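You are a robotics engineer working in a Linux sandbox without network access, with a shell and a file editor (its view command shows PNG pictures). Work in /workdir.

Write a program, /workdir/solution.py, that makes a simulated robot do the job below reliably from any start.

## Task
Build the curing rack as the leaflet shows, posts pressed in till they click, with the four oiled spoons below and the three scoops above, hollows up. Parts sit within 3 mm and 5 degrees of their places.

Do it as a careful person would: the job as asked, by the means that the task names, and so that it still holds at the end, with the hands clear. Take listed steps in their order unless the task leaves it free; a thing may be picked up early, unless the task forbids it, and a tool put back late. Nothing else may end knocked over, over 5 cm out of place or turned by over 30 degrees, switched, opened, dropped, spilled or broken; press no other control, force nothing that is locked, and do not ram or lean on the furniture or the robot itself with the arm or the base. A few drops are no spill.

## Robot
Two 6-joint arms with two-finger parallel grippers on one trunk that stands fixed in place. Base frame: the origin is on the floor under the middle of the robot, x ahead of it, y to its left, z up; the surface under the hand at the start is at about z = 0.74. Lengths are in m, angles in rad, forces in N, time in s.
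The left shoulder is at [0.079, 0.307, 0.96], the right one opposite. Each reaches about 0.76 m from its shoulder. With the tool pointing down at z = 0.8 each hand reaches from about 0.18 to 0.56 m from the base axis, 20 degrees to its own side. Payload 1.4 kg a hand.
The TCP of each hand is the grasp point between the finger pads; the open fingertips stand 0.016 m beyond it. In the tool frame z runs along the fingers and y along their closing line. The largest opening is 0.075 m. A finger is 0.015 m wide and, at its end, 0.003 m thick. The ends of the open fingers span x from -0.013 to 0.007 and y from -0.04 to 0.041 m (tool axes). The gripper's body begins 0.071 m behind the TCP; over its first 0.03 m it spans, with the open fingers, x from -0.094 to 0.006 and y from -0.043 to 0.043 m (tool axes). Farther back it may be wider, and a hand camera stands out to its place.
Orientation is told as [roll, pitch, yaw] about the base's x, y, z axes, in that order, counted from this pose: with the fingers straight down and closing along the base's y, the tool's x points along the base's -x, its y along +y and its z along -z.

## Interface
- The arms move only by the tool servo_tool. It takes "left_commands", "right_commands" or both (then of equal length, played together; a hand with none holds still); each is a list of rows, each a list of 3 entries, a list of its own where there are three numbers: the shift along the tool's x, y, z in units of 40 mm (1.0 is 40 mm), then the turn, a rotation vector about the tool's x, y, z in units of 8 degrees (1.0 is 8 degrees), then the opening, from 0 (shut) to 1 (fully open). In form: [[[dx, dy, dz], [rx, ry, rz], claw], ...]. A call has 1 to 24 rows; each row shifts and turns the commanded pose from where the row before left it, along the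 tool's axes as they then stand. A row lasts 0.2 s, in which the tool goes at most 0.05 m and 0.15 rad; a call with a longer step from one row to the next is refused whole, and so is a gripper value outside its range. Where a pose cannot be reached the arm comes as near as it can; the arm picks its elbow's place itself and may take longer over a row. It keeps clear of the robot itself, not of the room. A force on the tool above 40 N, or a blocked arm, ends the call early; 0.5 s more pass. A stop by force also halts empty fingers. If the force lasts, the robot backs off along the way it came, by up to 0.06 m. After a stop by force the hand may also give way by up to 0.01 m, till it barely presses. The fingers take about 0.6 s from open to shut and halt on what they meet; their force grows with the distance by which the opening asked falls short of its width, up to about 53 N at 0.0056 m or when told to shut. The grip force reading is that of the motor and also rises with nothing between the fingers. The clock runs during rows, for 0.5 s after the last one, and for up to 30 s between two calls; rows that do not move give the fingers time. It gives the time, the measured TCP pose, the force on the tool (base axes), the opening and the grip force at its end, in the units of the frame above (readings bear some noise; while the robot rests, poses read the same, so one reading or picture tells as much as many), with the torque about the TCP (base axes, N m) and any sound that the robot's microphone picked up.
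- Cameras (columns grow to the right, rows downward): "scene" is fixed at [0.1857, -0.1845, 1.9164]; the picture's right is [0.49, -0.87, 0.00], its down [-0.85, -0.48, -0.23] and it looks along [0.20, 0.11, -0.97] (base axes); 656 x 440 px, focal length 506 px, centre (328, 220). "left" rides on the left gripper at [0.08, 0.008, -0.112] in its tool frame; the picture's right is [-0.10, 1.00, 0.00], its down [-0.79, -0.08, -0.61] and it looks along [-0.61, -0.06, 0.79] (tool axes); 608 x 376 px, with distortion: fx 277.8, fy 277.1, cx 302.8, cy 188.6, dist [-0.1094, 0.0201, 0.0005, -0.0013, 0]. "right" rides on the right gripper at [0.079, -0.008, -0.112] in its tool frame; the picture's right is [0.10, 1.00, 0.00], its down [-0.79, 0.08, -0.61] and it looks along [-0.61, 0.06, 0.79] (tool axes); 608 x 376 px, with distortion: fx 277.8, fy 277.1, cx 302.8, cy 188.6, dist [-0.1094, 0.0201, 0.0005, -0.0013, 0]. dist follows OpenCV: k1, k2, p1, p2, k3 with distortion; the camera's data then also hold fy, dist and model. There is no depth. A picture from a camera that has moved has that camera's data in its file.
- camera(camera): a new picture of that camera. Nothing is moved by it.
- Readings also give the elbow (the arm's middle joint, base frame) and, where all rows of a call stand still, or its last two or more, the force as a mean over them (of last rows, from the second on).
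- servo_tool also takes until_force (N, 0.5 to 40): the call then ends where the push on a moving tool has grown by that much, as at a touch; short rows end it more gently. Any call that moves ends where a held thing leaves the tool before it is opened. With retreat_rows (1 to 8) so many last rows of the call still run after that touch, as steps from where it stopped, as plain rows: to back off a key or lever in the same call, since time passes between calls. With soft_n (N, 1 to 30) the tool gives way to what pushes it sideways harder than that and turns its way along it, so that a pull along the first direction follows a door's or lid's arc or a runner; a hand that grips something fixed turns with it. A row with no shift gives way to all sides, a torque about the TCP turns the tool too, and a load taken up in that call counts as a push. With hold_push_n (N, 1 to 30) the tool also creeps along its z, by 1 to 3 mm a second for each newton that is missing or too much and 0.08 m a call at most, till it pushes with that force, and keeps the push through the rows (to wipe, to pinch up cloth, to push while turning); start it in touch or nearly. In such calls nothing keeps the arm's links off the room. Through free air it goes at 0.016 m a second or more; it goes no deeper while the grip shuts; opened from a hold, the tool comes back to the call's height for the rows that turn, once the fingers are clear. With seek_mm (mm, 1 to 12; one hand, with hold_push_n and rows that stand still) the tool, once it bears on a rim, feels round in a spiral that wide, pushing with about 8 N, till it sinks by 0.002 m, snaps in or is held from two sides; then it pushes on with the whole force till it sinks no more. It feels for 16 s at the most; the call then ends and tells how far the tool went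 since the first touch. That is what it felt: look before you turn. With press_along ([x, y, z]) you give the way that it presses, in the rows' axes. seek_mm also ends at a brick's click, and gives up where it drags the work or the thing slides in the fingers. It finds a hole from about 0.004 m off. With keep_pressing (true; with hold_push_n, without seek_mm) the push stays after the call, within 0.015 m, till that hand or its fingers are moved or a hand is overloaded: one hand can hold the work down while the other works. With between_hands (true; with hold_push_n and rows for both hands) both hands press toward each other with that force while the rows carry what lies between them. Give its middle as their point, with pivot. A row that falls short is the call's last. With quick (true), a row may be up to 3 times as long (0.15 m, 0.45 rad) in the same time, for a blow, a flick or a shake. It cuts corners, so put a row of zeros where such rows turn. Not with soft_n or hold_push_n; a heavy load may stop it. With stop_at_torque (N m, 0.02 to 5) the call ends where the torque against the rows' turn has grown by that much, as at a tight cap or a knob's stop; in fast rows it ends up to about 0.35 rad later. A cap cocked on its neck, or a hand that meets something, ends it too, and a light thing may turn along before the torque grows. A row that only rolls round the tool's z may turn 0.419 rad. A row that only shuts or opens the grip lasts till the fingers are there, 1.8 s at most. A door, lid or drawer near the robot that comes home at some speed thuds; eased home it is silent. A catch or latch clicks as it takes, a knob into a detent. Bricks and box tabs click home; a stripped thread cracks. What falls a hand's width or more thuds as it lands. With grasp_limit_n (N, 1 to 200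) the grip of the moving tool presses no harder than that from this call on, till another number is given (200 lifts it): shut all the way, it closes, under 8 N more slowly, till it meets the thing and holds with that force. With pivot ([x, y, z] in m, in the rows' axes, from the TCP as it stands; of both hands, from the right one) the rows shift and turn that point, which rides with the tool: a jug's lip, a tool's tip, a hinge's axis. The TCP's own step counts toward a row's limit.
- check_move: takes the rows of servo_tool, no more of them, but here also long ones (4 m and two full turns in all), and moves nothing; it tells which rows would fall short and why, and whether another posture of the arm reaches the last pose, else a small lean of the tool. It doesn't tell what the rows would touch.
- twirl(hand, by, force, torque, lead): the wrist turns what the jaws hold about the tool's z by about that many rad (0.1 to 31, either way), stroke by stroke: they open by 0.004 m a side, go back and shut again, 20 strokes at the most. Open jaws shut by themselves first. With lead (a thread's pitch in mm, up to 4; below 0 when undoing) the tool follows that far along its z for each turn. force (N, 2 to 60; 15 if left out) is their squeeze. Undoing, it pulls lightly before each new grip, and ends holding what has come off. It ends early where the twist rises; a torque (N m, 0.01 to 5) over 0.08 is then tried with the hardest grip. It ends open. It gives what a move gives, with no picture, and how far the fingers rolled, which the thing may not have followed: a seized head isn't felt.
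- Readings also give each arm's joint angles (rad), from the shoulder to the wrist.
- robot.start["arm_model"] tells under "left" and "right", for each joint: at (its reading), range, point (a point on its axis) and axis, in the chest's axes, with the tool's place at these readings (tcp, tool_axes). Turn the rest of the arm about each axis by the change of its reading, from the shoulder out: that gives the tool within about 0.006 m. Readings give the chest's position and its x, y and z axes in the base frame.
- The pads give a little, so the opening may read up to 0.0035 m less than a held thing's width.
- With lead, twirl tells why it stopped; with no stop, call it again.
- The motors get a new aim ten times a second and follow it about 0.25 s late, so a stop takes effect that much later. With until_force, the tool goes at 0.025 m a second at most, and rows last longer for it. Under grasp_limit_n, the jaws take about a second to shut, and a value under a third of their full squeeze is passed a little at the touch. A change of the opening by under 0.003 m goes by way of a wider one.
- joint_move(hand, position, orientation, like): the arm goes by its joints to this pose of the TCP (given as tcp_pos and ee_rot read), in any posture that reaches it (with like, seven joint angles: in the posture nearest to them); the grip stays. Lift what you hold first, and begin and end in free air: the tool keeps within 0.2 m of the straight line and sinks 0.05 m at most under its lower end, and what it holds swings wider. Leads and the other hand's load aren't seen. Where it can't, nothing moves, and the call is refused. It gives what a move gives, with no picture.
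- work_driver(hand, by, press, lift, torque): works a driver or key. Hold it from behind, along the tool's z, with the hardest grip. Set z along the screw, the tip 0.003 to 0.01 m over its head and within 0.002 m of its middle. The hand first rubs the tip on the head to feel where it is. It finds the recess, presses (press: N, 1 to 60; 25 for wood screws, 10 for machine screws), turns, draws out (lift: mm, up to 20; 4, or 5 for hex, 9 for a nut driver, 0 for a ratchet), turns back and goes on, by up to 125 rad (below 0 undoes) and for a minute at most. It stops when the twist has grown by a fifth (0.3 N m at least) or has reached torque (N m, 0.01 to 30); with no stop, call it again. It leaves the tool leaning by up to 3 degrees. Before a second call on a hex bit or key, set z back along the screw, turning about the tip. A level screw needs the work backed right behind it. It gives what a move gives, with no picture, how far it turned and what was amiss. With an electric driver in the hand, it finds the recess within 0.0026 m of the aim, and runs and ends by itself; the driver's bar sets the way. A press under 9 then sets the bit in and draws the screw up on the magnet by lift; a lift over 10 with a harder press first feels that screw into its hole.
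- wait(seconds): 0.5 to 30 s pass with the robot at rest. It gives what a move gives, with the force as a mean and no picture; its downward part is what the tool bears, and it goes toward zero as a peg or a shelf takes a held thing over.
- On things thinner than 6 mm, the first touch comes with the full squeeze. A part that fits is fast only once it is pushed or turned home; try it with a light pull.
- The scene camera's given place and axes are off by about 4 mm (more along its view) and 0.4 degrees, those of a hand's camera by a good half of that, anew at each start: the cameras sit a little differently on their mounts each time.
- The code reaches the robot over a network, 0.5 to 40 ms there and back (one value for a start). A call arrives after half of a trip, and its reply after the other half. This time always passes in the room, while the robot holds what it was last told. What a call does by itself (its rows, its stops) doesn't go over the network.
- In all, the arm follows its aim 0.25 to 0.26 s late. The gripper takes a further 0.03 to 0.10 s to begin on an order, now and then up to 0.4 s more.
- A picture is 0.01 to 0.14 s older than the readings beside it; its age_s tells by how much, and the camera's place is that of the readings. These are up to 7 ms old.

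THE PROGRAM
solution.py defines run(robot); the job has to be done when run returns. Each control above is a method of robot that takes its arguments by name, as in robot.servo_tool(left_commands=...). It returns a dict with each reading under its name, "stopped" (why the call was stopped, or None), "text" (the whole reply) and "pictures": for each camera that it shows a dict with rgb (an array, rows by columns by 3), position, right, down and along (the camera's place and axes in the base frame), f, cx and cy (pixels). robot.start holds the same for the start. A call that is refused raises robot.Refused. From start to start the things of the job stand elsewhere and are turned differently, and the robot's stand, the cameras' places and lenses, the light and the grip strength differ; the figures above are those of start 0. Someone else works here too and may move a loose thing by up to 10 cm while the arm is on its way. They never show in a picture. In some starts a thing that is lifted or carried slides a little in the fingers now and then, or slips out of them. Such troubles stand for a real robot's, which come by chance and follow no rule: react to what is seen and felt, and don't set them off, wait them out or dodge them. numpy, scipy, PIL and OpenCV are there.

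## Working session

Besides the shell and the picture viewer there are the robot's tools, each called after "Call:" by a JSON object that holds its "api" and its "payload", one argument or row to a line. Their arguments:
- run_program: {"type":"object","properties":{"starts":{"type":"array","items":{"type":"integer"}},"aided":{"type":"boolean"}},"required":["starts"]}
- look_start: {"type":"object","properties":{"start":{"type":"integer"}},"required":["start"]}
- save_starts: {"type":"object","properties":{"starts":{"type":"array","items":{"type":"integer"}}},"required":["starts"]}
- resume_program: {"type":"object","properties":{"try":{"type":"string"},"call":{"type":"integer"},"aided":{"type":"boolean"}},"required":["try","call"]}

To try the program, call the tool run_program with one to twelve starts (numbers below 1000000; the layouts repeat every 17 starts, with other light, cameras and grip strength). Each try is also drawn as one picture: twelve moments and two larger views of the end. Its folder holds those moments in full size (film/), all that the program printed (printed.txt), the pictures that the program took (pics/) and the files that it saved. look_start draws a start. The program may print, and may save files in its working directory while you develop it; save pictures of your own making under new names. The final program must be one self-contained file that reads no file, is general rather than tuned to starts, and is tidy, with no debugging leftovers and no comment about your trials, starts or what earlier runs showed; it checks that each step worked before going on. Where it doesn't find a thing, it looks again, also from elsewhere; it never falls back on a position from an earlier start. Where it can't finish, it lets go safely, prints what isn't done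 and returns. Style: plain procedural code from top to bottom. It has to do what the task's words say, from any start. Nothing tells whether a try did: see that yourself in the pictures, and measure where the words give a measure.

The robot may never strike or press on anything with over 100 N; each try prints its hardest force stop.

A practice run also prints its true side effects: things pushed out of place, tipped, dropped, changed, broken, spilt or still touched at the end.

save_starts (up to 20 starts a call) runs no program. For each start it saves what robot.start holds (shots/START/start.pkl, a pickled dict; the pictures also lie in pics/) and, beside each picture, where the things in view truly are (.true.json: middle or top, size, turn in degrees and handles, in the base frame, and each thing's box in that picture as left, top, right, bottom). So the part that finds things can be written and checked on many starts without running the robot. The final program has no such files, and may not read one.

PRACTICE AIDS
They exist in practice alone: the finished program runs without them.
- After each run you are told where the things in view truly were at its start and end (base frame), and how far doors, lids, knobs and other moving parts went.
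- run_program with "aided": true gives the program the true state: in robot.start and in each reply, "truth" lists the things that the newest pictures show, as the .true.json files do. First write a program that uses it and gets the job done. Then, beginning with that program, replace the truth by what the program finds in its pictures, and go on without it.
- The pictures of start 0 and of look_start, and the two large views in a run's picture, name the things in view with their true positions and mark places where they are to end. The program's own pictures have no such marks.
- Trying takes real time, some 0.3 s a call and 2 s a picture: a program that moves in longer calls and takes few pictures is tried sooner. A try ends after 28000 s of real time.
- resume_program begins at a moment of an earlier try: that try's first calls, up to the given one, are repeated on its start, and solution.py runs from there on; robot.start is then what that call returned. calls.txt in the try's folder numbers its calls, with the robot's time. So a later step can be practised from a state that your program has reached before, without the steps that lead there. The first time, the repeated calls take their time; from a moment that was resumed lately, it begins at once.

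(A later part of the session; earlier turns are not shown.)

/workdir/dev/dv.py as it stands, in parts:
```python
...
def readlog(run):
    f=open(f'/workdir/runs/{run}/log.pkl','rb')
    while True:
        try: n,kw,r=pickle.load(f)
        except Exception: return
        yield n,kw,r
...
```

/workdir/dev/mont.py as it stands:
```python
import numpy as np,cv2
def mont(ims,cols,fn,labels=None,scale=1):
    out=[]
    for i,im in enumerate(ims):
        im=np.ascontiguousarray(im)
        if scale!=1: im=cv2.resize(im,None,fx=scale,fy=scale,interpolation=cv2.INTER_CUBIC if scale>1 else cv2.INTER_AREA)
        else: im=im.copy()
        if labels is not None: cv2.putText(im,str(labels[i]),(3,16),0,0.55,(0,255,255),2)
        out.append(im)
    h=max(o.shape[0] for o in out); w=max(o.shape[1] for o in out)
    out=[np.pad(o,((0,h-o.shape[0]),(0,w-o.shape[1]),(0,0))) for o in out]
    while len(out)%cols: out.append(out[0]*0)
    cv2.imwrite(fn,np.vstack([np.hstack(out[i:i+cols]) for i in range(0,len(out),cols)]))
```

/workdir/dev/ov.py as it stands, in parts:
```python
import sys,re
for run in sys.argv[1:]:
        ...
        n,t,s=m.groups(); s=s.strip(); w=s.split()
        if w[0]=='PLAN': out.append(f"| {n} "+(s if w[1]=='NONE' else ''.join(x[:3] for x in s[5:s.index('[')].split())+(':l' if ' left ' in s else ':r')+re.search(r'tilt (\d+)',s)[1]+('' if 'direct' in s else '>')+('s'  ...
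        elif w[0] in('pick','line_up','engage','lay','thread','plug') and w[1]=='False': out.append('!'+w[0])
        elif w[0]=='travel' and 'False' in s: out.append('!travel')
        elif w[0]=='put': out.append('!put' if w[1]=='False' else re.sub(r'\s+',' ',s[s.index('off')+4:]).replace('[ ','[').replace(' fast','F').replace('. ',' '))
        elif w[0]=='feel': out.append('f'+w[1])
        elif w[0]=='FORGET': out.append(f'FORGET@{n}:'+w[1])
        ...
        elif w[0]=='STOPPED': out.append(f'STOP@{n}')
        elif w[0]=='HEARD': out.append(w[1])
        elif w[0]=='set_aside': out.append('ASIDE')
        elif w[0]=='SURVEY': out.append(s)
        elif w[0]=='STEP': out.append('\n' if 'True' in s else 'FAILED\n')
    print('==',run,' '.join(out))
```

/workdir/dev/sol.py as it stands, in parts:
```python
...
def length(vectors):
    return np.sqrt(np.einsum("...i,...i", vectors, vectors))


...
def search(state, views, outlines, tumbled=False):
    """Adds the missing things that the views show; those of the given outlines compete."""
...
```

View /workdir/runs/016_start79/film.png

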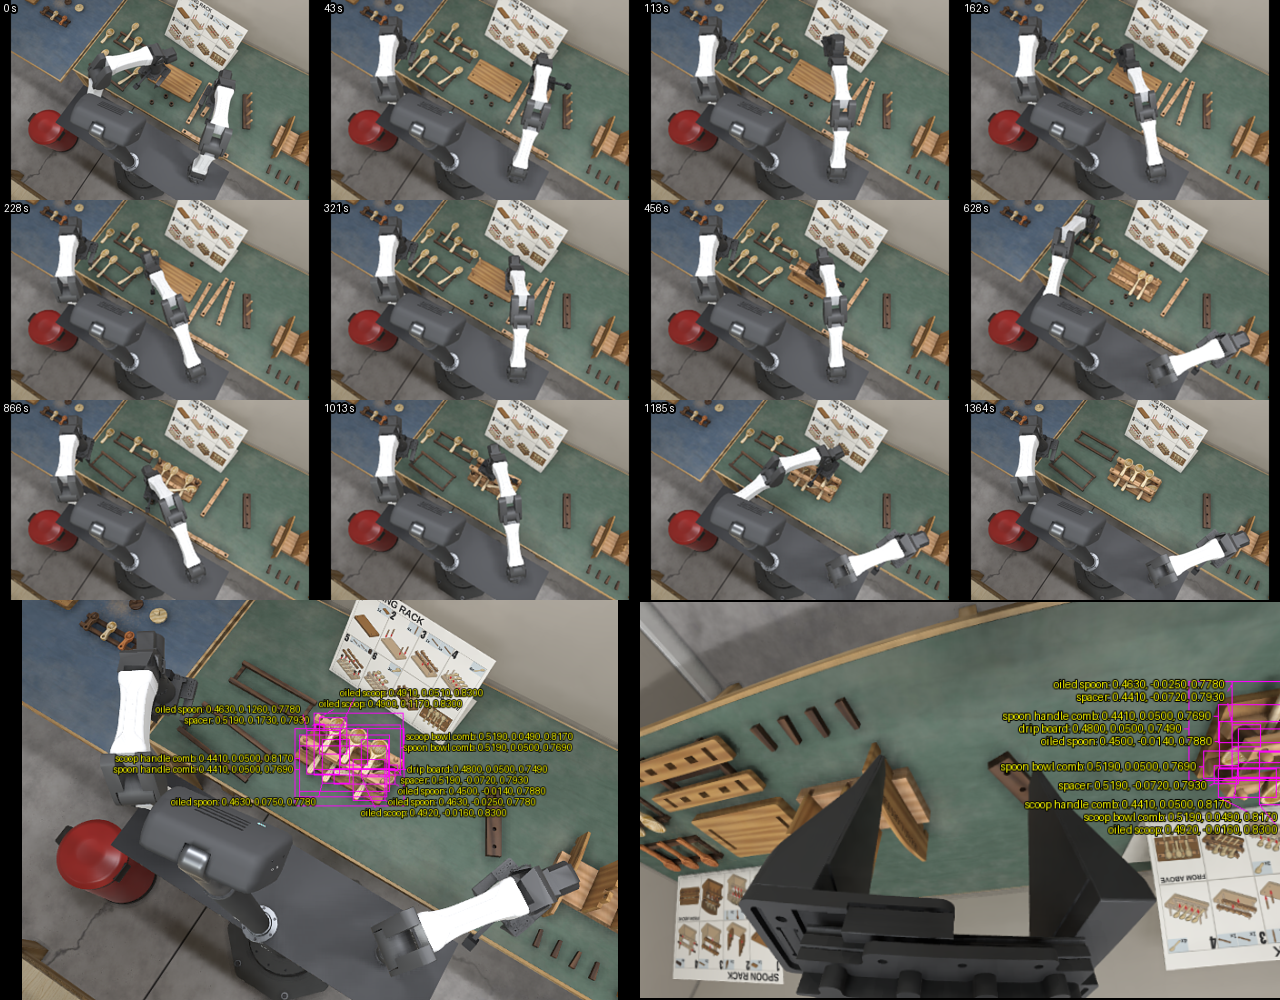

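```bash
cd /workdir/dev; python - <<'EOF'
s=open('ov.py').read()
s=s.replace("""+('' if 'direct' in s else '>')+('s' if 'skewed' in s else '')))""","""+('s'+re.search(r'skew (\\d+)',s)[1]+'b'*(float(re.search(r' w (\\S+)',s)[1])>45)).replace('s0','',1 if 'skew 0' in s and 'w 25.0' in s or 'skew 0' in s and float(re.search(r' w (\\S+)',s)[1])<45 else 0)))""")
s=s.replace("elif w[0]=='put': out.append('!put' if w[1]=='False' else ","elif w[0]=='straighten': out.append('STRAIGHTEN')\n        elif w[0]=='put': out.append('!put' if w[1]=='False' else 'T'*('table' in s)+")
s=s.replace("elif w[0]=='feel': out.append('f'+w[1])","elif w[0]=='feel' and F: out.append('f'+w[1])").replace("import sys,re","import sys,re,os\nF=os.environ.get('F')")
s=s.replace("elif w[0]=='HEARD': out.append(w[1])","elif w[0]=='HEARD': out.append(w[1].strip(\"[]',\")[:5])").replace("out.append('\\n' if 'True' in s else 'FAILED\\n')","out.append(f'({t}s)' if 'True' in s else 'FAILED')")
open('ov.py','w').write(s)
EOF
python ov.py 016_start{68,73,74,75,76,77,78,79,80,81,83,84}
```

```text
== 016_start68 SURVEY missing [] | 36 pos:r30 snap [0.7 0.8]F | 83 pos:r20 snap [0.7 0.8]F | 121 pos:r10 snap [0.2 0.3]F | 158 pos:r10 snap [0.2 0.3]F (336s) | 199 spobowcom:r20 [0.6 0.1]F (402s) | 243 spohancom:r10 [0.4 0.2]F (459s) | 280 spo:l5s6b !pick | 285 spo:l44 [1.3 1.1] | 314 spo:r26 [1.6 1 ] | 342 spo:l30 [0.1 0.7] | 372 spo:r10 [0.6 0.6] | 408 spo:l20 [0.5 0.9] (752s) | 451 spa:l35s8 [0 0.]F | 482 spa:l10 [0.7 0.2]F | 510 spa:r10 [1.1 0.6]F | 540 spa:r0 [1 0.1]F (947s) | 571 scobowcom:r30 [0.1 0.2]F (1010s) STRAIGHTEN | 632 scohancom:r10 [0.7 0.2]F (1107s) | 674 sco:l42s5 FORGET@698:scoop T[1 0.] ASIDE ID3-> [] | 708 sco:r20 [1.4 1.2] | 775 sco:l38 [1.2 1.7] | 806 sco:l43s15 [0.5 0 ] | 840 sco:r30 [0.8 0 ] (1480s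)
== 016_start73 SURVEY missing [] | 36 pos:l30 snap [0.8 0.9]F | 82 pos:l40 snap [0.4 0.5]F | 115 pos:r20 snap [0.2 0.3]F | 158 pos:r10 snap [0.3 0.4]F (330s) | 194 spobowcom:l20 [0.7 0.1]F (401s) | 238 spohancom:l20 [0.5 0.2]F (455s) | 272 spo:l10 [1.1 0.1] | 312 spo:l15 [0.5 0.5] | 342 spo:l21 [0.3 0.2] | 369 spo:l10 [0.4 0.4] (680s) | 418 spa:l38 [0.4 0.2]F | 445 spa:l0 [1 0.2]F | 471 spa:l30 [1.2 0.1]F | 498 spa:l10 [0.9 0.3]F (852s) STRAIGHTEN | 551 scobowcom:r45 [0.8 0.4]F (975s) STRAIGHTEN | 632 scohancom:r40s8 FORGET@637:scoop !pick ID3-> [] | 648 scohancom:r49s13 [0.2 0.4]F (1119s) | 683 sco:l37 T[1.4 0 ] | 708 sco:r30 [0.9 1.2] | 750 sco:l38 T[1.9 0 ] | 775 sco:r38 [1.3 1.1] | 843 sco:l35 T[2.2 0 ] | 870 sco:l0 [0.4 0.6] | 928 sco:l10 [0.7 0.7] (1584s)
== 016_start74 SURVEY missing [] | 36 pos:r50 snap [0.6 0.6]F | 87 pos:r40 snap [0.3 0.3]F | 136 pos:r20 snap [0.4 0.4]F | 174 pos:r10 snap [0.5 0.6]F (352s) | 211 spobowcom:l38 [0.2 0.1]F (425s) | 255 spohancom:r20 [0.7 0.2]F (492s) | 299 spo:l0 T[1.3 0.4] | 323 spo:r10 [0.3 0.5] | 356 spo:l20 [0.7 0.6] | 390 spo:l20 [0.4 0.4] | 416 spo:l10 [0.9 0.2] (730s) | 449 spa:l12 [0.6 0.1]F | 478 spa:l0 [0.7 0.1]F | 508 spa:r12 [0.3 0.3]F | 543 spa:r0 [1.2 0.2]F (928s) | 575 scobowcom:r45 [0.9 0.2]F (996s) | 619 scohancom:r20 FORGET@622:scoop !pick ID3-> [] | 633 scohancom:r20 [0.5 0.5]F (1094s) | 674 sco:l41s3b T[6.2 7.1] | 699 sco:r20 [0.5 0.6] | 730 sco:l31s9b FORGET@754:scoop T[0.1 0 ] ASIDE ID3-> [] | 766 sco:l30 [0.2 1.3] | 800 sco:l20 [0.1 0.5] (1404s)
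== 016_start75 SURVEY missing [] | 36 pos:l30 snap [0.6 0.7]F | 77 pos:l30 snap [0.1 0.2]F | 108 pos:l30 snap [0.3 0.3]F | 142 pos:r30 snap [0.1 0.1]F (330s) | 188 spobowcom:l0 [0.6 0.1]F (399s) | 236 spohancom:l10 [0.4 0.3]F (469s) | 283 spo:l1 FORGET@286:spoon !pick ID3-> [] | 296 spo:l10 [0.6 0.4] | 331 spo:l1 T[1.6 0.4] | 352 spo:l10 [0.3 0.5] | 396 spo:l20 [0.4 0.6] | 426 spo:l11s7 !pick | 439 spo:l42s8b !pick | 443 spo:l44 [0.5 1.1] (804s) | 480 spa:l0 [0.6 0.2]F | 506 spa:l0 [0.7 0.1]F | 537 spa:l25 [0.8 0.3]F | 571 spa:r30 [1.2 0.3]F (1016s) | 606 scobowcom:r0 T[0.5 0.4] | 630 scobowcom:l0 [1 0.3]F (1120s) STRAIGHTEN | 691 scohancom:l0 [0.9 0.2]F (1219s) | 732 sco:l1 T[3.6 0.7] | 757 sco:l10 [1 0.7] | 795 sco:l23 [0.9 0.6] | 824 sco:l39 [3.6 0.5] | 868 sco:l30 [2 1.4] | 902 sco:l30 [0.9 1.4] (1556s)
== 016_start76 SURVEY missing [] | 36 pos:r50 snap [0.2 0.2]F | 103 pos:r28 snap [0.4 0.5]F | 148 pos:r20 snap [0.3 0.3]F | 178 pos:r12 snap [0.9 1 ]F (374s) | 226 spobowcom:l30 [0.2 0.1]F (437s) | 263 spohancom:r10 [0.5 0.2]F (504s) | 305 spo:l1 T[0.2 0.3] | 331 spo:r10 [0.4 0.9] | 374 spo:l20 [0.3 0.5] | 403 spo:l20 [0.6 0.5] | 429 spo:l10 [0.4 0.3] (755s) | 465 spa:l10 [0.4 0.1]F | 492 spa:l0 [0.5 0.3]F | 521 spa:r12 [1.2 0.4]F | 554 spa:l30 [1.3 1.6]F (954s) | 588 scobowcom:r45 [0.2 0.3]F (1041s) STRAIGHTEN | 670 scohancom:r20 [1.3 0.2]F (1161s) | 723 sco:l38s5b T[4.1 3.5] | 750 sco:r10 [0.7 0.7] | 788 sco:l38s13b FORGET@816:scoop T[0.4 0 ] ASIDE ID3-> [] | 826 sco:r10 T[0.2 0.2] | 853 sco:l30 [1.1 1.6] | 881 sco:l10 [1.1 0.7] (1528s)
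== 016_start77 SURVEY missing [] | 36 pos:r30 snap [0.4 0.4]F | 87 pos:r20 snap [0.8 1 ]F | 123 pos:r10 snap [0.5 0.6]F | 161 pos:r10 snap [1.1 1.2]F (345s) | 210 spobowcom:r10 [0.2 0.1]F (418s) | 261 spohancom:r0 [0.6 0.1]F (499s) | 315 spo:l7 [0.5 0.3] | 352 spo:l20 [0.6 0.5] | 388 spo:l20 [0.8 0.9] | 423 spo:l10 [0.5 0.7] (716s) | 457 spa:l10 [0.4 0.1]F | 487 spa:r30 [0.4 0.3]F | 520 spa:r0 [1.1 0.1]F | 547 spa:r10 !pick | 554 spa:l0 !pick | 565 spa:r4s4 !pick | 576 spa:l3s3 !travel !pick | 582 spa:l5 [1.3 0 ]F (996s) | 616 scobowcom:r20 [0.9 0.1]F (1063s) STRAIGHTEN STRAIGHTEN | 705 scohancom:r11s8 !travel !pick | 706 scohancom:r14s7 [0.2 0.2]F (1228s) | 751 sco:l33 [0.7 0 ] | 782 sco:l34 [1.4 1.2] | 835 sco:r38 [1 0.] | 875 sco:l16 [1.4 2.4] | 915 sco:l20 [0.9 2.3] (1562s)
== 016_start78 SURVEY missing [] | 36 pos:l65 snap [0.2 0.3]F | 71 pos:r40 snap [0.5 0.6]F | 115 pos:r20 snap [1.4 1.6]F | 153 pos:r10 snap [0.9 1 ]F (344s) STRAIGHTEN | 221 spobowcom:l38 [0.2 0.1]F (453s) | 262 spohancom:r32s11 [0.4 0.1]F (552s) | 322 spo:l20 [0.6 0.5] | 353 spo:l20 [0.5 0.9] | 380 spo:l20 [0.8 0.5] | 411 spo:l10 [1 0.3] (748s) | 448 spa:l0 [0.6 0.2]F | 475 spa:l0 [0.7 0.1]F | 502 spa:r25 [0.2 0.3]F | 535 spa:r0 [1.4 0.3]F (940s) | 566 scobowcom:r45 [0.7 0.3]F (1021s) STRAIGHTEN STRAIGHTEN | 663 scohancom:r20 [0.6 0.1]F (1164s) | 700 sco:l20 [0.7 0.6] | 741 sco:l30 [0.4 0.8] | 773 sco:l30 [0.2 0.9] (1349s)
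== 016_start79 SURVEY missing [] | 36 pos:r50 snap [0.3 0.3]F | 87 pos:r40 snap [0.3 0.3]F | 132 pos:r20 snap [0.7 0.8]F | 163 pos:r10 snap [0.5 0.6]F (337s) | 200 spobowcom:l30 [0.2 0.1]F (408s) | 244 spohancom:r20 [0.5 0.3]F (494s) | 302 spo:l20 [0.8 1.2] | 345 spo:l20 [0.4 0.3] | 379 spo:l29 [0.3 0.6] | 407 spo:l10 [0.8 0.2] (707s) | 438 spa:l10 [0 0.]F | 470 spa:l25 [0.3 0.4]F | 500 spa:r45 [0.2 0.1]F | 529 spa:r0 [0.8 0.3]F (906s) | 561 scobowcom:l30 [1 0.3]F (982s) | 610 scohancom:r20 [0.8 0.2]F (1046s) | 651 sco:l46s5 !pick | 667 sco:l35s6 !pick | 684 sco:l55s12 !pick | 688 sco:l27s21 [1.5 0.6] | 725 sco:l32 [0.4 0.9] | 754 sco:l10 [3.1 0.8] | 793 sco:l30 [0.2 1.4] (1355s)
== 016_start80 SURVEY missing [] | 36 pos:r50 snap [0.3 0.4]F | 72 pos:r30 snap [0.4 0.4]F | 130 pos:r19 snap [0.1 0 ]F | 169 pos:r10 snap [0.5 0.4]F (352s) | 209 spobowcom:r20 [0.8 0.3] | 238 spobowcom:r25 [0.1 0.1]F (460s) | 284 spohancom:r10 [0.4 0.3]F (531s) | 330 spo:l45 T[1.5 0.4] | 354 spo:r10 [0.6 0.5] | 387 spo:l31 [1 0.5] | 418 spo:l30 [0.3 0.8] | 451 spo:l20 [0.6 0.4] | 490 spo:r20 [11.2 10.2] | 536 spo:r21 [0.5 0.9] (908s) | 581 spa:l38 [0.9 0.5]F | 610 spa:l10 [0.1 0.2]F | 636 spa:r30 [1.2 0.4]F | 665 spa:r0 [1 0.2]F (1098s) | 699 scobowcom:r45 [0.3 0.1]F (1164s) | 741 scohancom:r20 [0.3 0.2]F (1249s) | 799 sco:l9 T[0.6 0.8] | 824 sco:r20 [0.3 0.8] | 860 sco:l33 T[0.3 1.2] | 890 sco:r30 [3.9 1.3] | 940 sco:r30 [0.3 0 ] | 976 sco:l43s12b T[1 0.7] | 1002 sco:l30 [0.5 1.4] | 1062 sco:r38 [0.6 1 ] (1756s)
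== 016_start81 SURVEY missing [] | 36 pos:r40 snap [0.2 0.2]F | 78 pos:r30 snap [1 1.2]F | 126 pos:r20 snap [0.3 0.3]F | 158 pos:r10 snap [0.9 1.1]F (372s) | 220 spobowcom:l38 [0.9 0.1]F (447s) | 269 spohancom:r10 FORGET@274:spoon !pick ID3-> [] | 283 spohancom:r10 [0.4 0.3]F (584s) | 354 spo:l20 [0.6 0.5] | 403 spo:l10 [0.6 0.3] | 459 spo:l11 [0.2 0.5] | 484 spo:l10 [0.8 0.7] (824s) | 517 spa:l0 [0.9 0.1]F | 546 spa:l0 [0.8 0.1]F | 572 spa:r30 [0.6 0.3]F | 603 spa:r0 [0.8 0.1]F (1007s) | 633 scobowcom:r45 STOP@638 !pick | 640 scobowcom:r25 FORGET@650:scoop !pick ID3-> [] | 659 scobowcom:r45 [0.6 0.5]F (1120s) STRAIGHTEN | 723 scohancom:r20 [0.2 0.4]F (1248s) | 780 sco:l28s13b FORGET@796:scoop FORGET@796:scoop STOP@807 !line_up !lay !put FORGET@836:scoop T[6.5 0 ] ID9-> [] | 864 sco:r21 [0.3 0.6] | 903 sco:l26s2b [0.2 0 ] | 941 sco:l30 [1.5 0.7] | 1006 sco:l32 [0.6 2.6] (1703s)
== 016_start83 SURVEY missing [] | 36 pos:l30 snap [1.2 1.3]F | 118 pos:l30 snap [0.7 0.8]F | 154 pos:r20 snap [0.2 0.3]F | 189 pos:r10 snap [0.4 0.4]F (379s) | 232 spobowcom:l20 [0.4 0.3]F (441s) | 268 spohancom:r20 [0.6 0.1]F (504s) | 307 spo:l6 T[2.6 4.2] | 333 spo:l10 [0.1 1.5] | 372 spo:l20 [0.5 0.5] | 403 spo:l20 [0.2 0.7] | 430 spo:l10 [0.3 0.3] (750s) | 466 spa:l0 [1 0.]F | 493 spa:l0 [0.6 0.2]F | 519 spa:l20 [0.9 0.4]F | 545 spa:l0 [1.2 0.3]F (929s) STRAIGHTEN | 602 scobowcom:r45 [1 0.2]F (1033s) STRAIGHTEN | 667 scohancom:l20 [0.5 0.1]F (1138s) | 707 sco:l35s9b STOP@717 FORGET@717:scoop !pick FORGET@720:scoop ID3-> [] | 726 sco:l44 !pick | 734 sco:l35s1b T[1.9 0 ] | 757 sco:l22s15b T[3 0.] | 791 sco:r30 !travel !travel !pick | 792 sco:l18s20 !travel !pick | 793 sco:r26s1b !travel !travel !pick | 795 sco:r14s8 !travel !travel !pick | 796 sco:r3s0b !travel !travel !pick | 796 sco:r5s3b !travel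 STOP@798 !travel !pick | 798 sco:r4s3b !travel !travel !pick | 800 sco:r18s1b !travel STOP@802 !travel !pick | 802 sco:r24s1b !travel !travel !pick | 802 sco:r21s3b !travel !travel !pick | 802 sco:r1s1b !travel STOP@804 !travel !pick FAILED !travel
== 016_start84 SURVEY missing [] | 36 pos:r40 snap [0.3 0.4]F | 82 pos:r30 snap [1.5 1.8]F | 147 pos:r18 snap [0.3 0.3]F | 191 pos:r9 snap [0.5 0.6]F (393s) | 246 spobowcom:r20 [0.2 0.3]F (448s) STRAIGHTEN | 306 spohancom:r0 !pick | 311 spohancom:r0 !engage !thread !put T[1.6 0.4] STRAIGHTEN | 420 spohancom:r1 !engage !thread !put !engage !thread !put T[1.8 0.3] | 594 spohancom:r0 !engage !thread !put ID3-> [] !engage !thread !put T[0.6 0.4] FORGET@786:spoon STRAIGHTEN STRAIGHTEN ID3-> [] | 835 spohancom:r0 [0.8 0.2]F (1359s) | 875 spo:l1 T[1.8 0.7] | 900 spo:r20 [0.6 0.9] | 945 spo:l45 STOP@952 !pick | 954 spo:l44 [0.4 1.1] | 997 spo:l30 [1.6 0.5] | 1048 spo:l10 [0.5 0.8] (1691s) | 1088 spa:l20 [0.6 0.3]F | 1120 spa:l10 [0.6 0.2]F | 1154 spa:r30 [1.2 0.1]F | 1191 spa:r0 [0.6 0.1]F (1902s) STRAIGHTEN | 1245 scobowcom:r1 T[0.9 0.3] | 1267 scobowcom:l38 [0.6 0.3]F (2046s) | 1319 scohancom:r12 [1.1 0.2]F (2106s) | 1360 sco:l21s15b T[0.6 0 ] | 1385 sco:r20 STOP@1392 !pick | 1394 sco:r45 !pick | 1402 sco:l45s5b !pick | 1417 sco:r20 FORGET@1425:scoop !pick ID3-> [] | 1437 sco:r20
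```

```bash
cd /workdir/dev; cat > mv.py <<'EOF'
# prints the moments at which things (of the given names) truly moved
import sys
from dv import *
run=sys.argv[1]; a,b=int(sys.argv[2]),int(sys.argv[3]); names=sys.argv[4:]
known=[]
for i,(n,kw,r) in enumerate(readlog(run)):
    if i>b: break
    for t in r.get('truth',[]):
        if names and t['name'] not in names: continue
        k=(t['name'],np.array(t['centre'])*1000-[0,0,740],t['yaw'],t['tilt'])
        if not any(q[0]==k[0] and length(q[1]-k[1])<2.5 and abs((q[2]-k[2]+180)%360-180)<4 for q in known):
            known.append(k)
            if i>=a: print(i,n,k[0],k[1].round(),'y',k[2],'t',k[3])
EOF
python mv.py 016_start79 425 840 'oiled spoon'; python mv.py 016_start84 190 900 'drip board'
```

```text
427 servo_tool oiled spoon [463. 126.  39.] y 0.0 t 2
475 servo_tool oiled spoon [442.  18.  64.] y -12.0 t 47
477 servo_tool oiled spoon [432. -16.  48.] y -53.0 t 35
479 servo_tool oiled spoon [437. -17.  48.] y -56.0 t 5
552 servo_tool oiled spoon [433. -19.  50.] y -51.0 t 37
554 servo_tool oiled spoon [440. -19.  57.] y -53.0 t 23
555 servo_tool oiled spoon [450. -15.  51.] y -67.0 t 12
556 servo_tool oiled spoon [450. -14.  48.] y -68.0 t 3
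682 servo_tool drip board [484. -49.   9.] y -89.0 t 0
683 servo_tool drip board [514. -32.   9.] y -79.0 t 0
684 servo_tool drip board [532. -19.   9.] y -72.0 t 0
```

```bash
cd /workdir; ls; ls runs | tail -30; wc -l src/*; cat build.sh
```

```text
build.sh
dev
pics
runs
shots
solution.py
src
start0
v
012_start2
012_start3
012_start4
012_start5
012_start6
013_start1
013_start2
013_start5
014_start1
014_start2
015_start53
015_start55
015_start56
015_start57
015_start58
015_start63
015_start64
015_start66
016_start68
016_start73
016_start74
016_start75
016_start76
016_start77
016_start78
016_start79
016_start80
016_start81
016_start83
016_start84
   155 src/10_head.py
   137 src/20_shapes.py
   186 src/30_estimate.py
   284 src/40_fit.py
   398 src/50_find.py
   414 src/55_plan.py
   211 src/60_move.py
   196 src/70_watch.py
   373 src/80_handle.py
    93 src/90_run.py
  2447 total
#!/bin/sh
# final: ./build.sh ; development: ./build.sh hook.py
cd /workdir; cat src/[0-9]*.py > dev/sol.py; cp dev/sol.py solution.py; [ -n "$1" ] && cat dev/$1 >> solution.py; true
```

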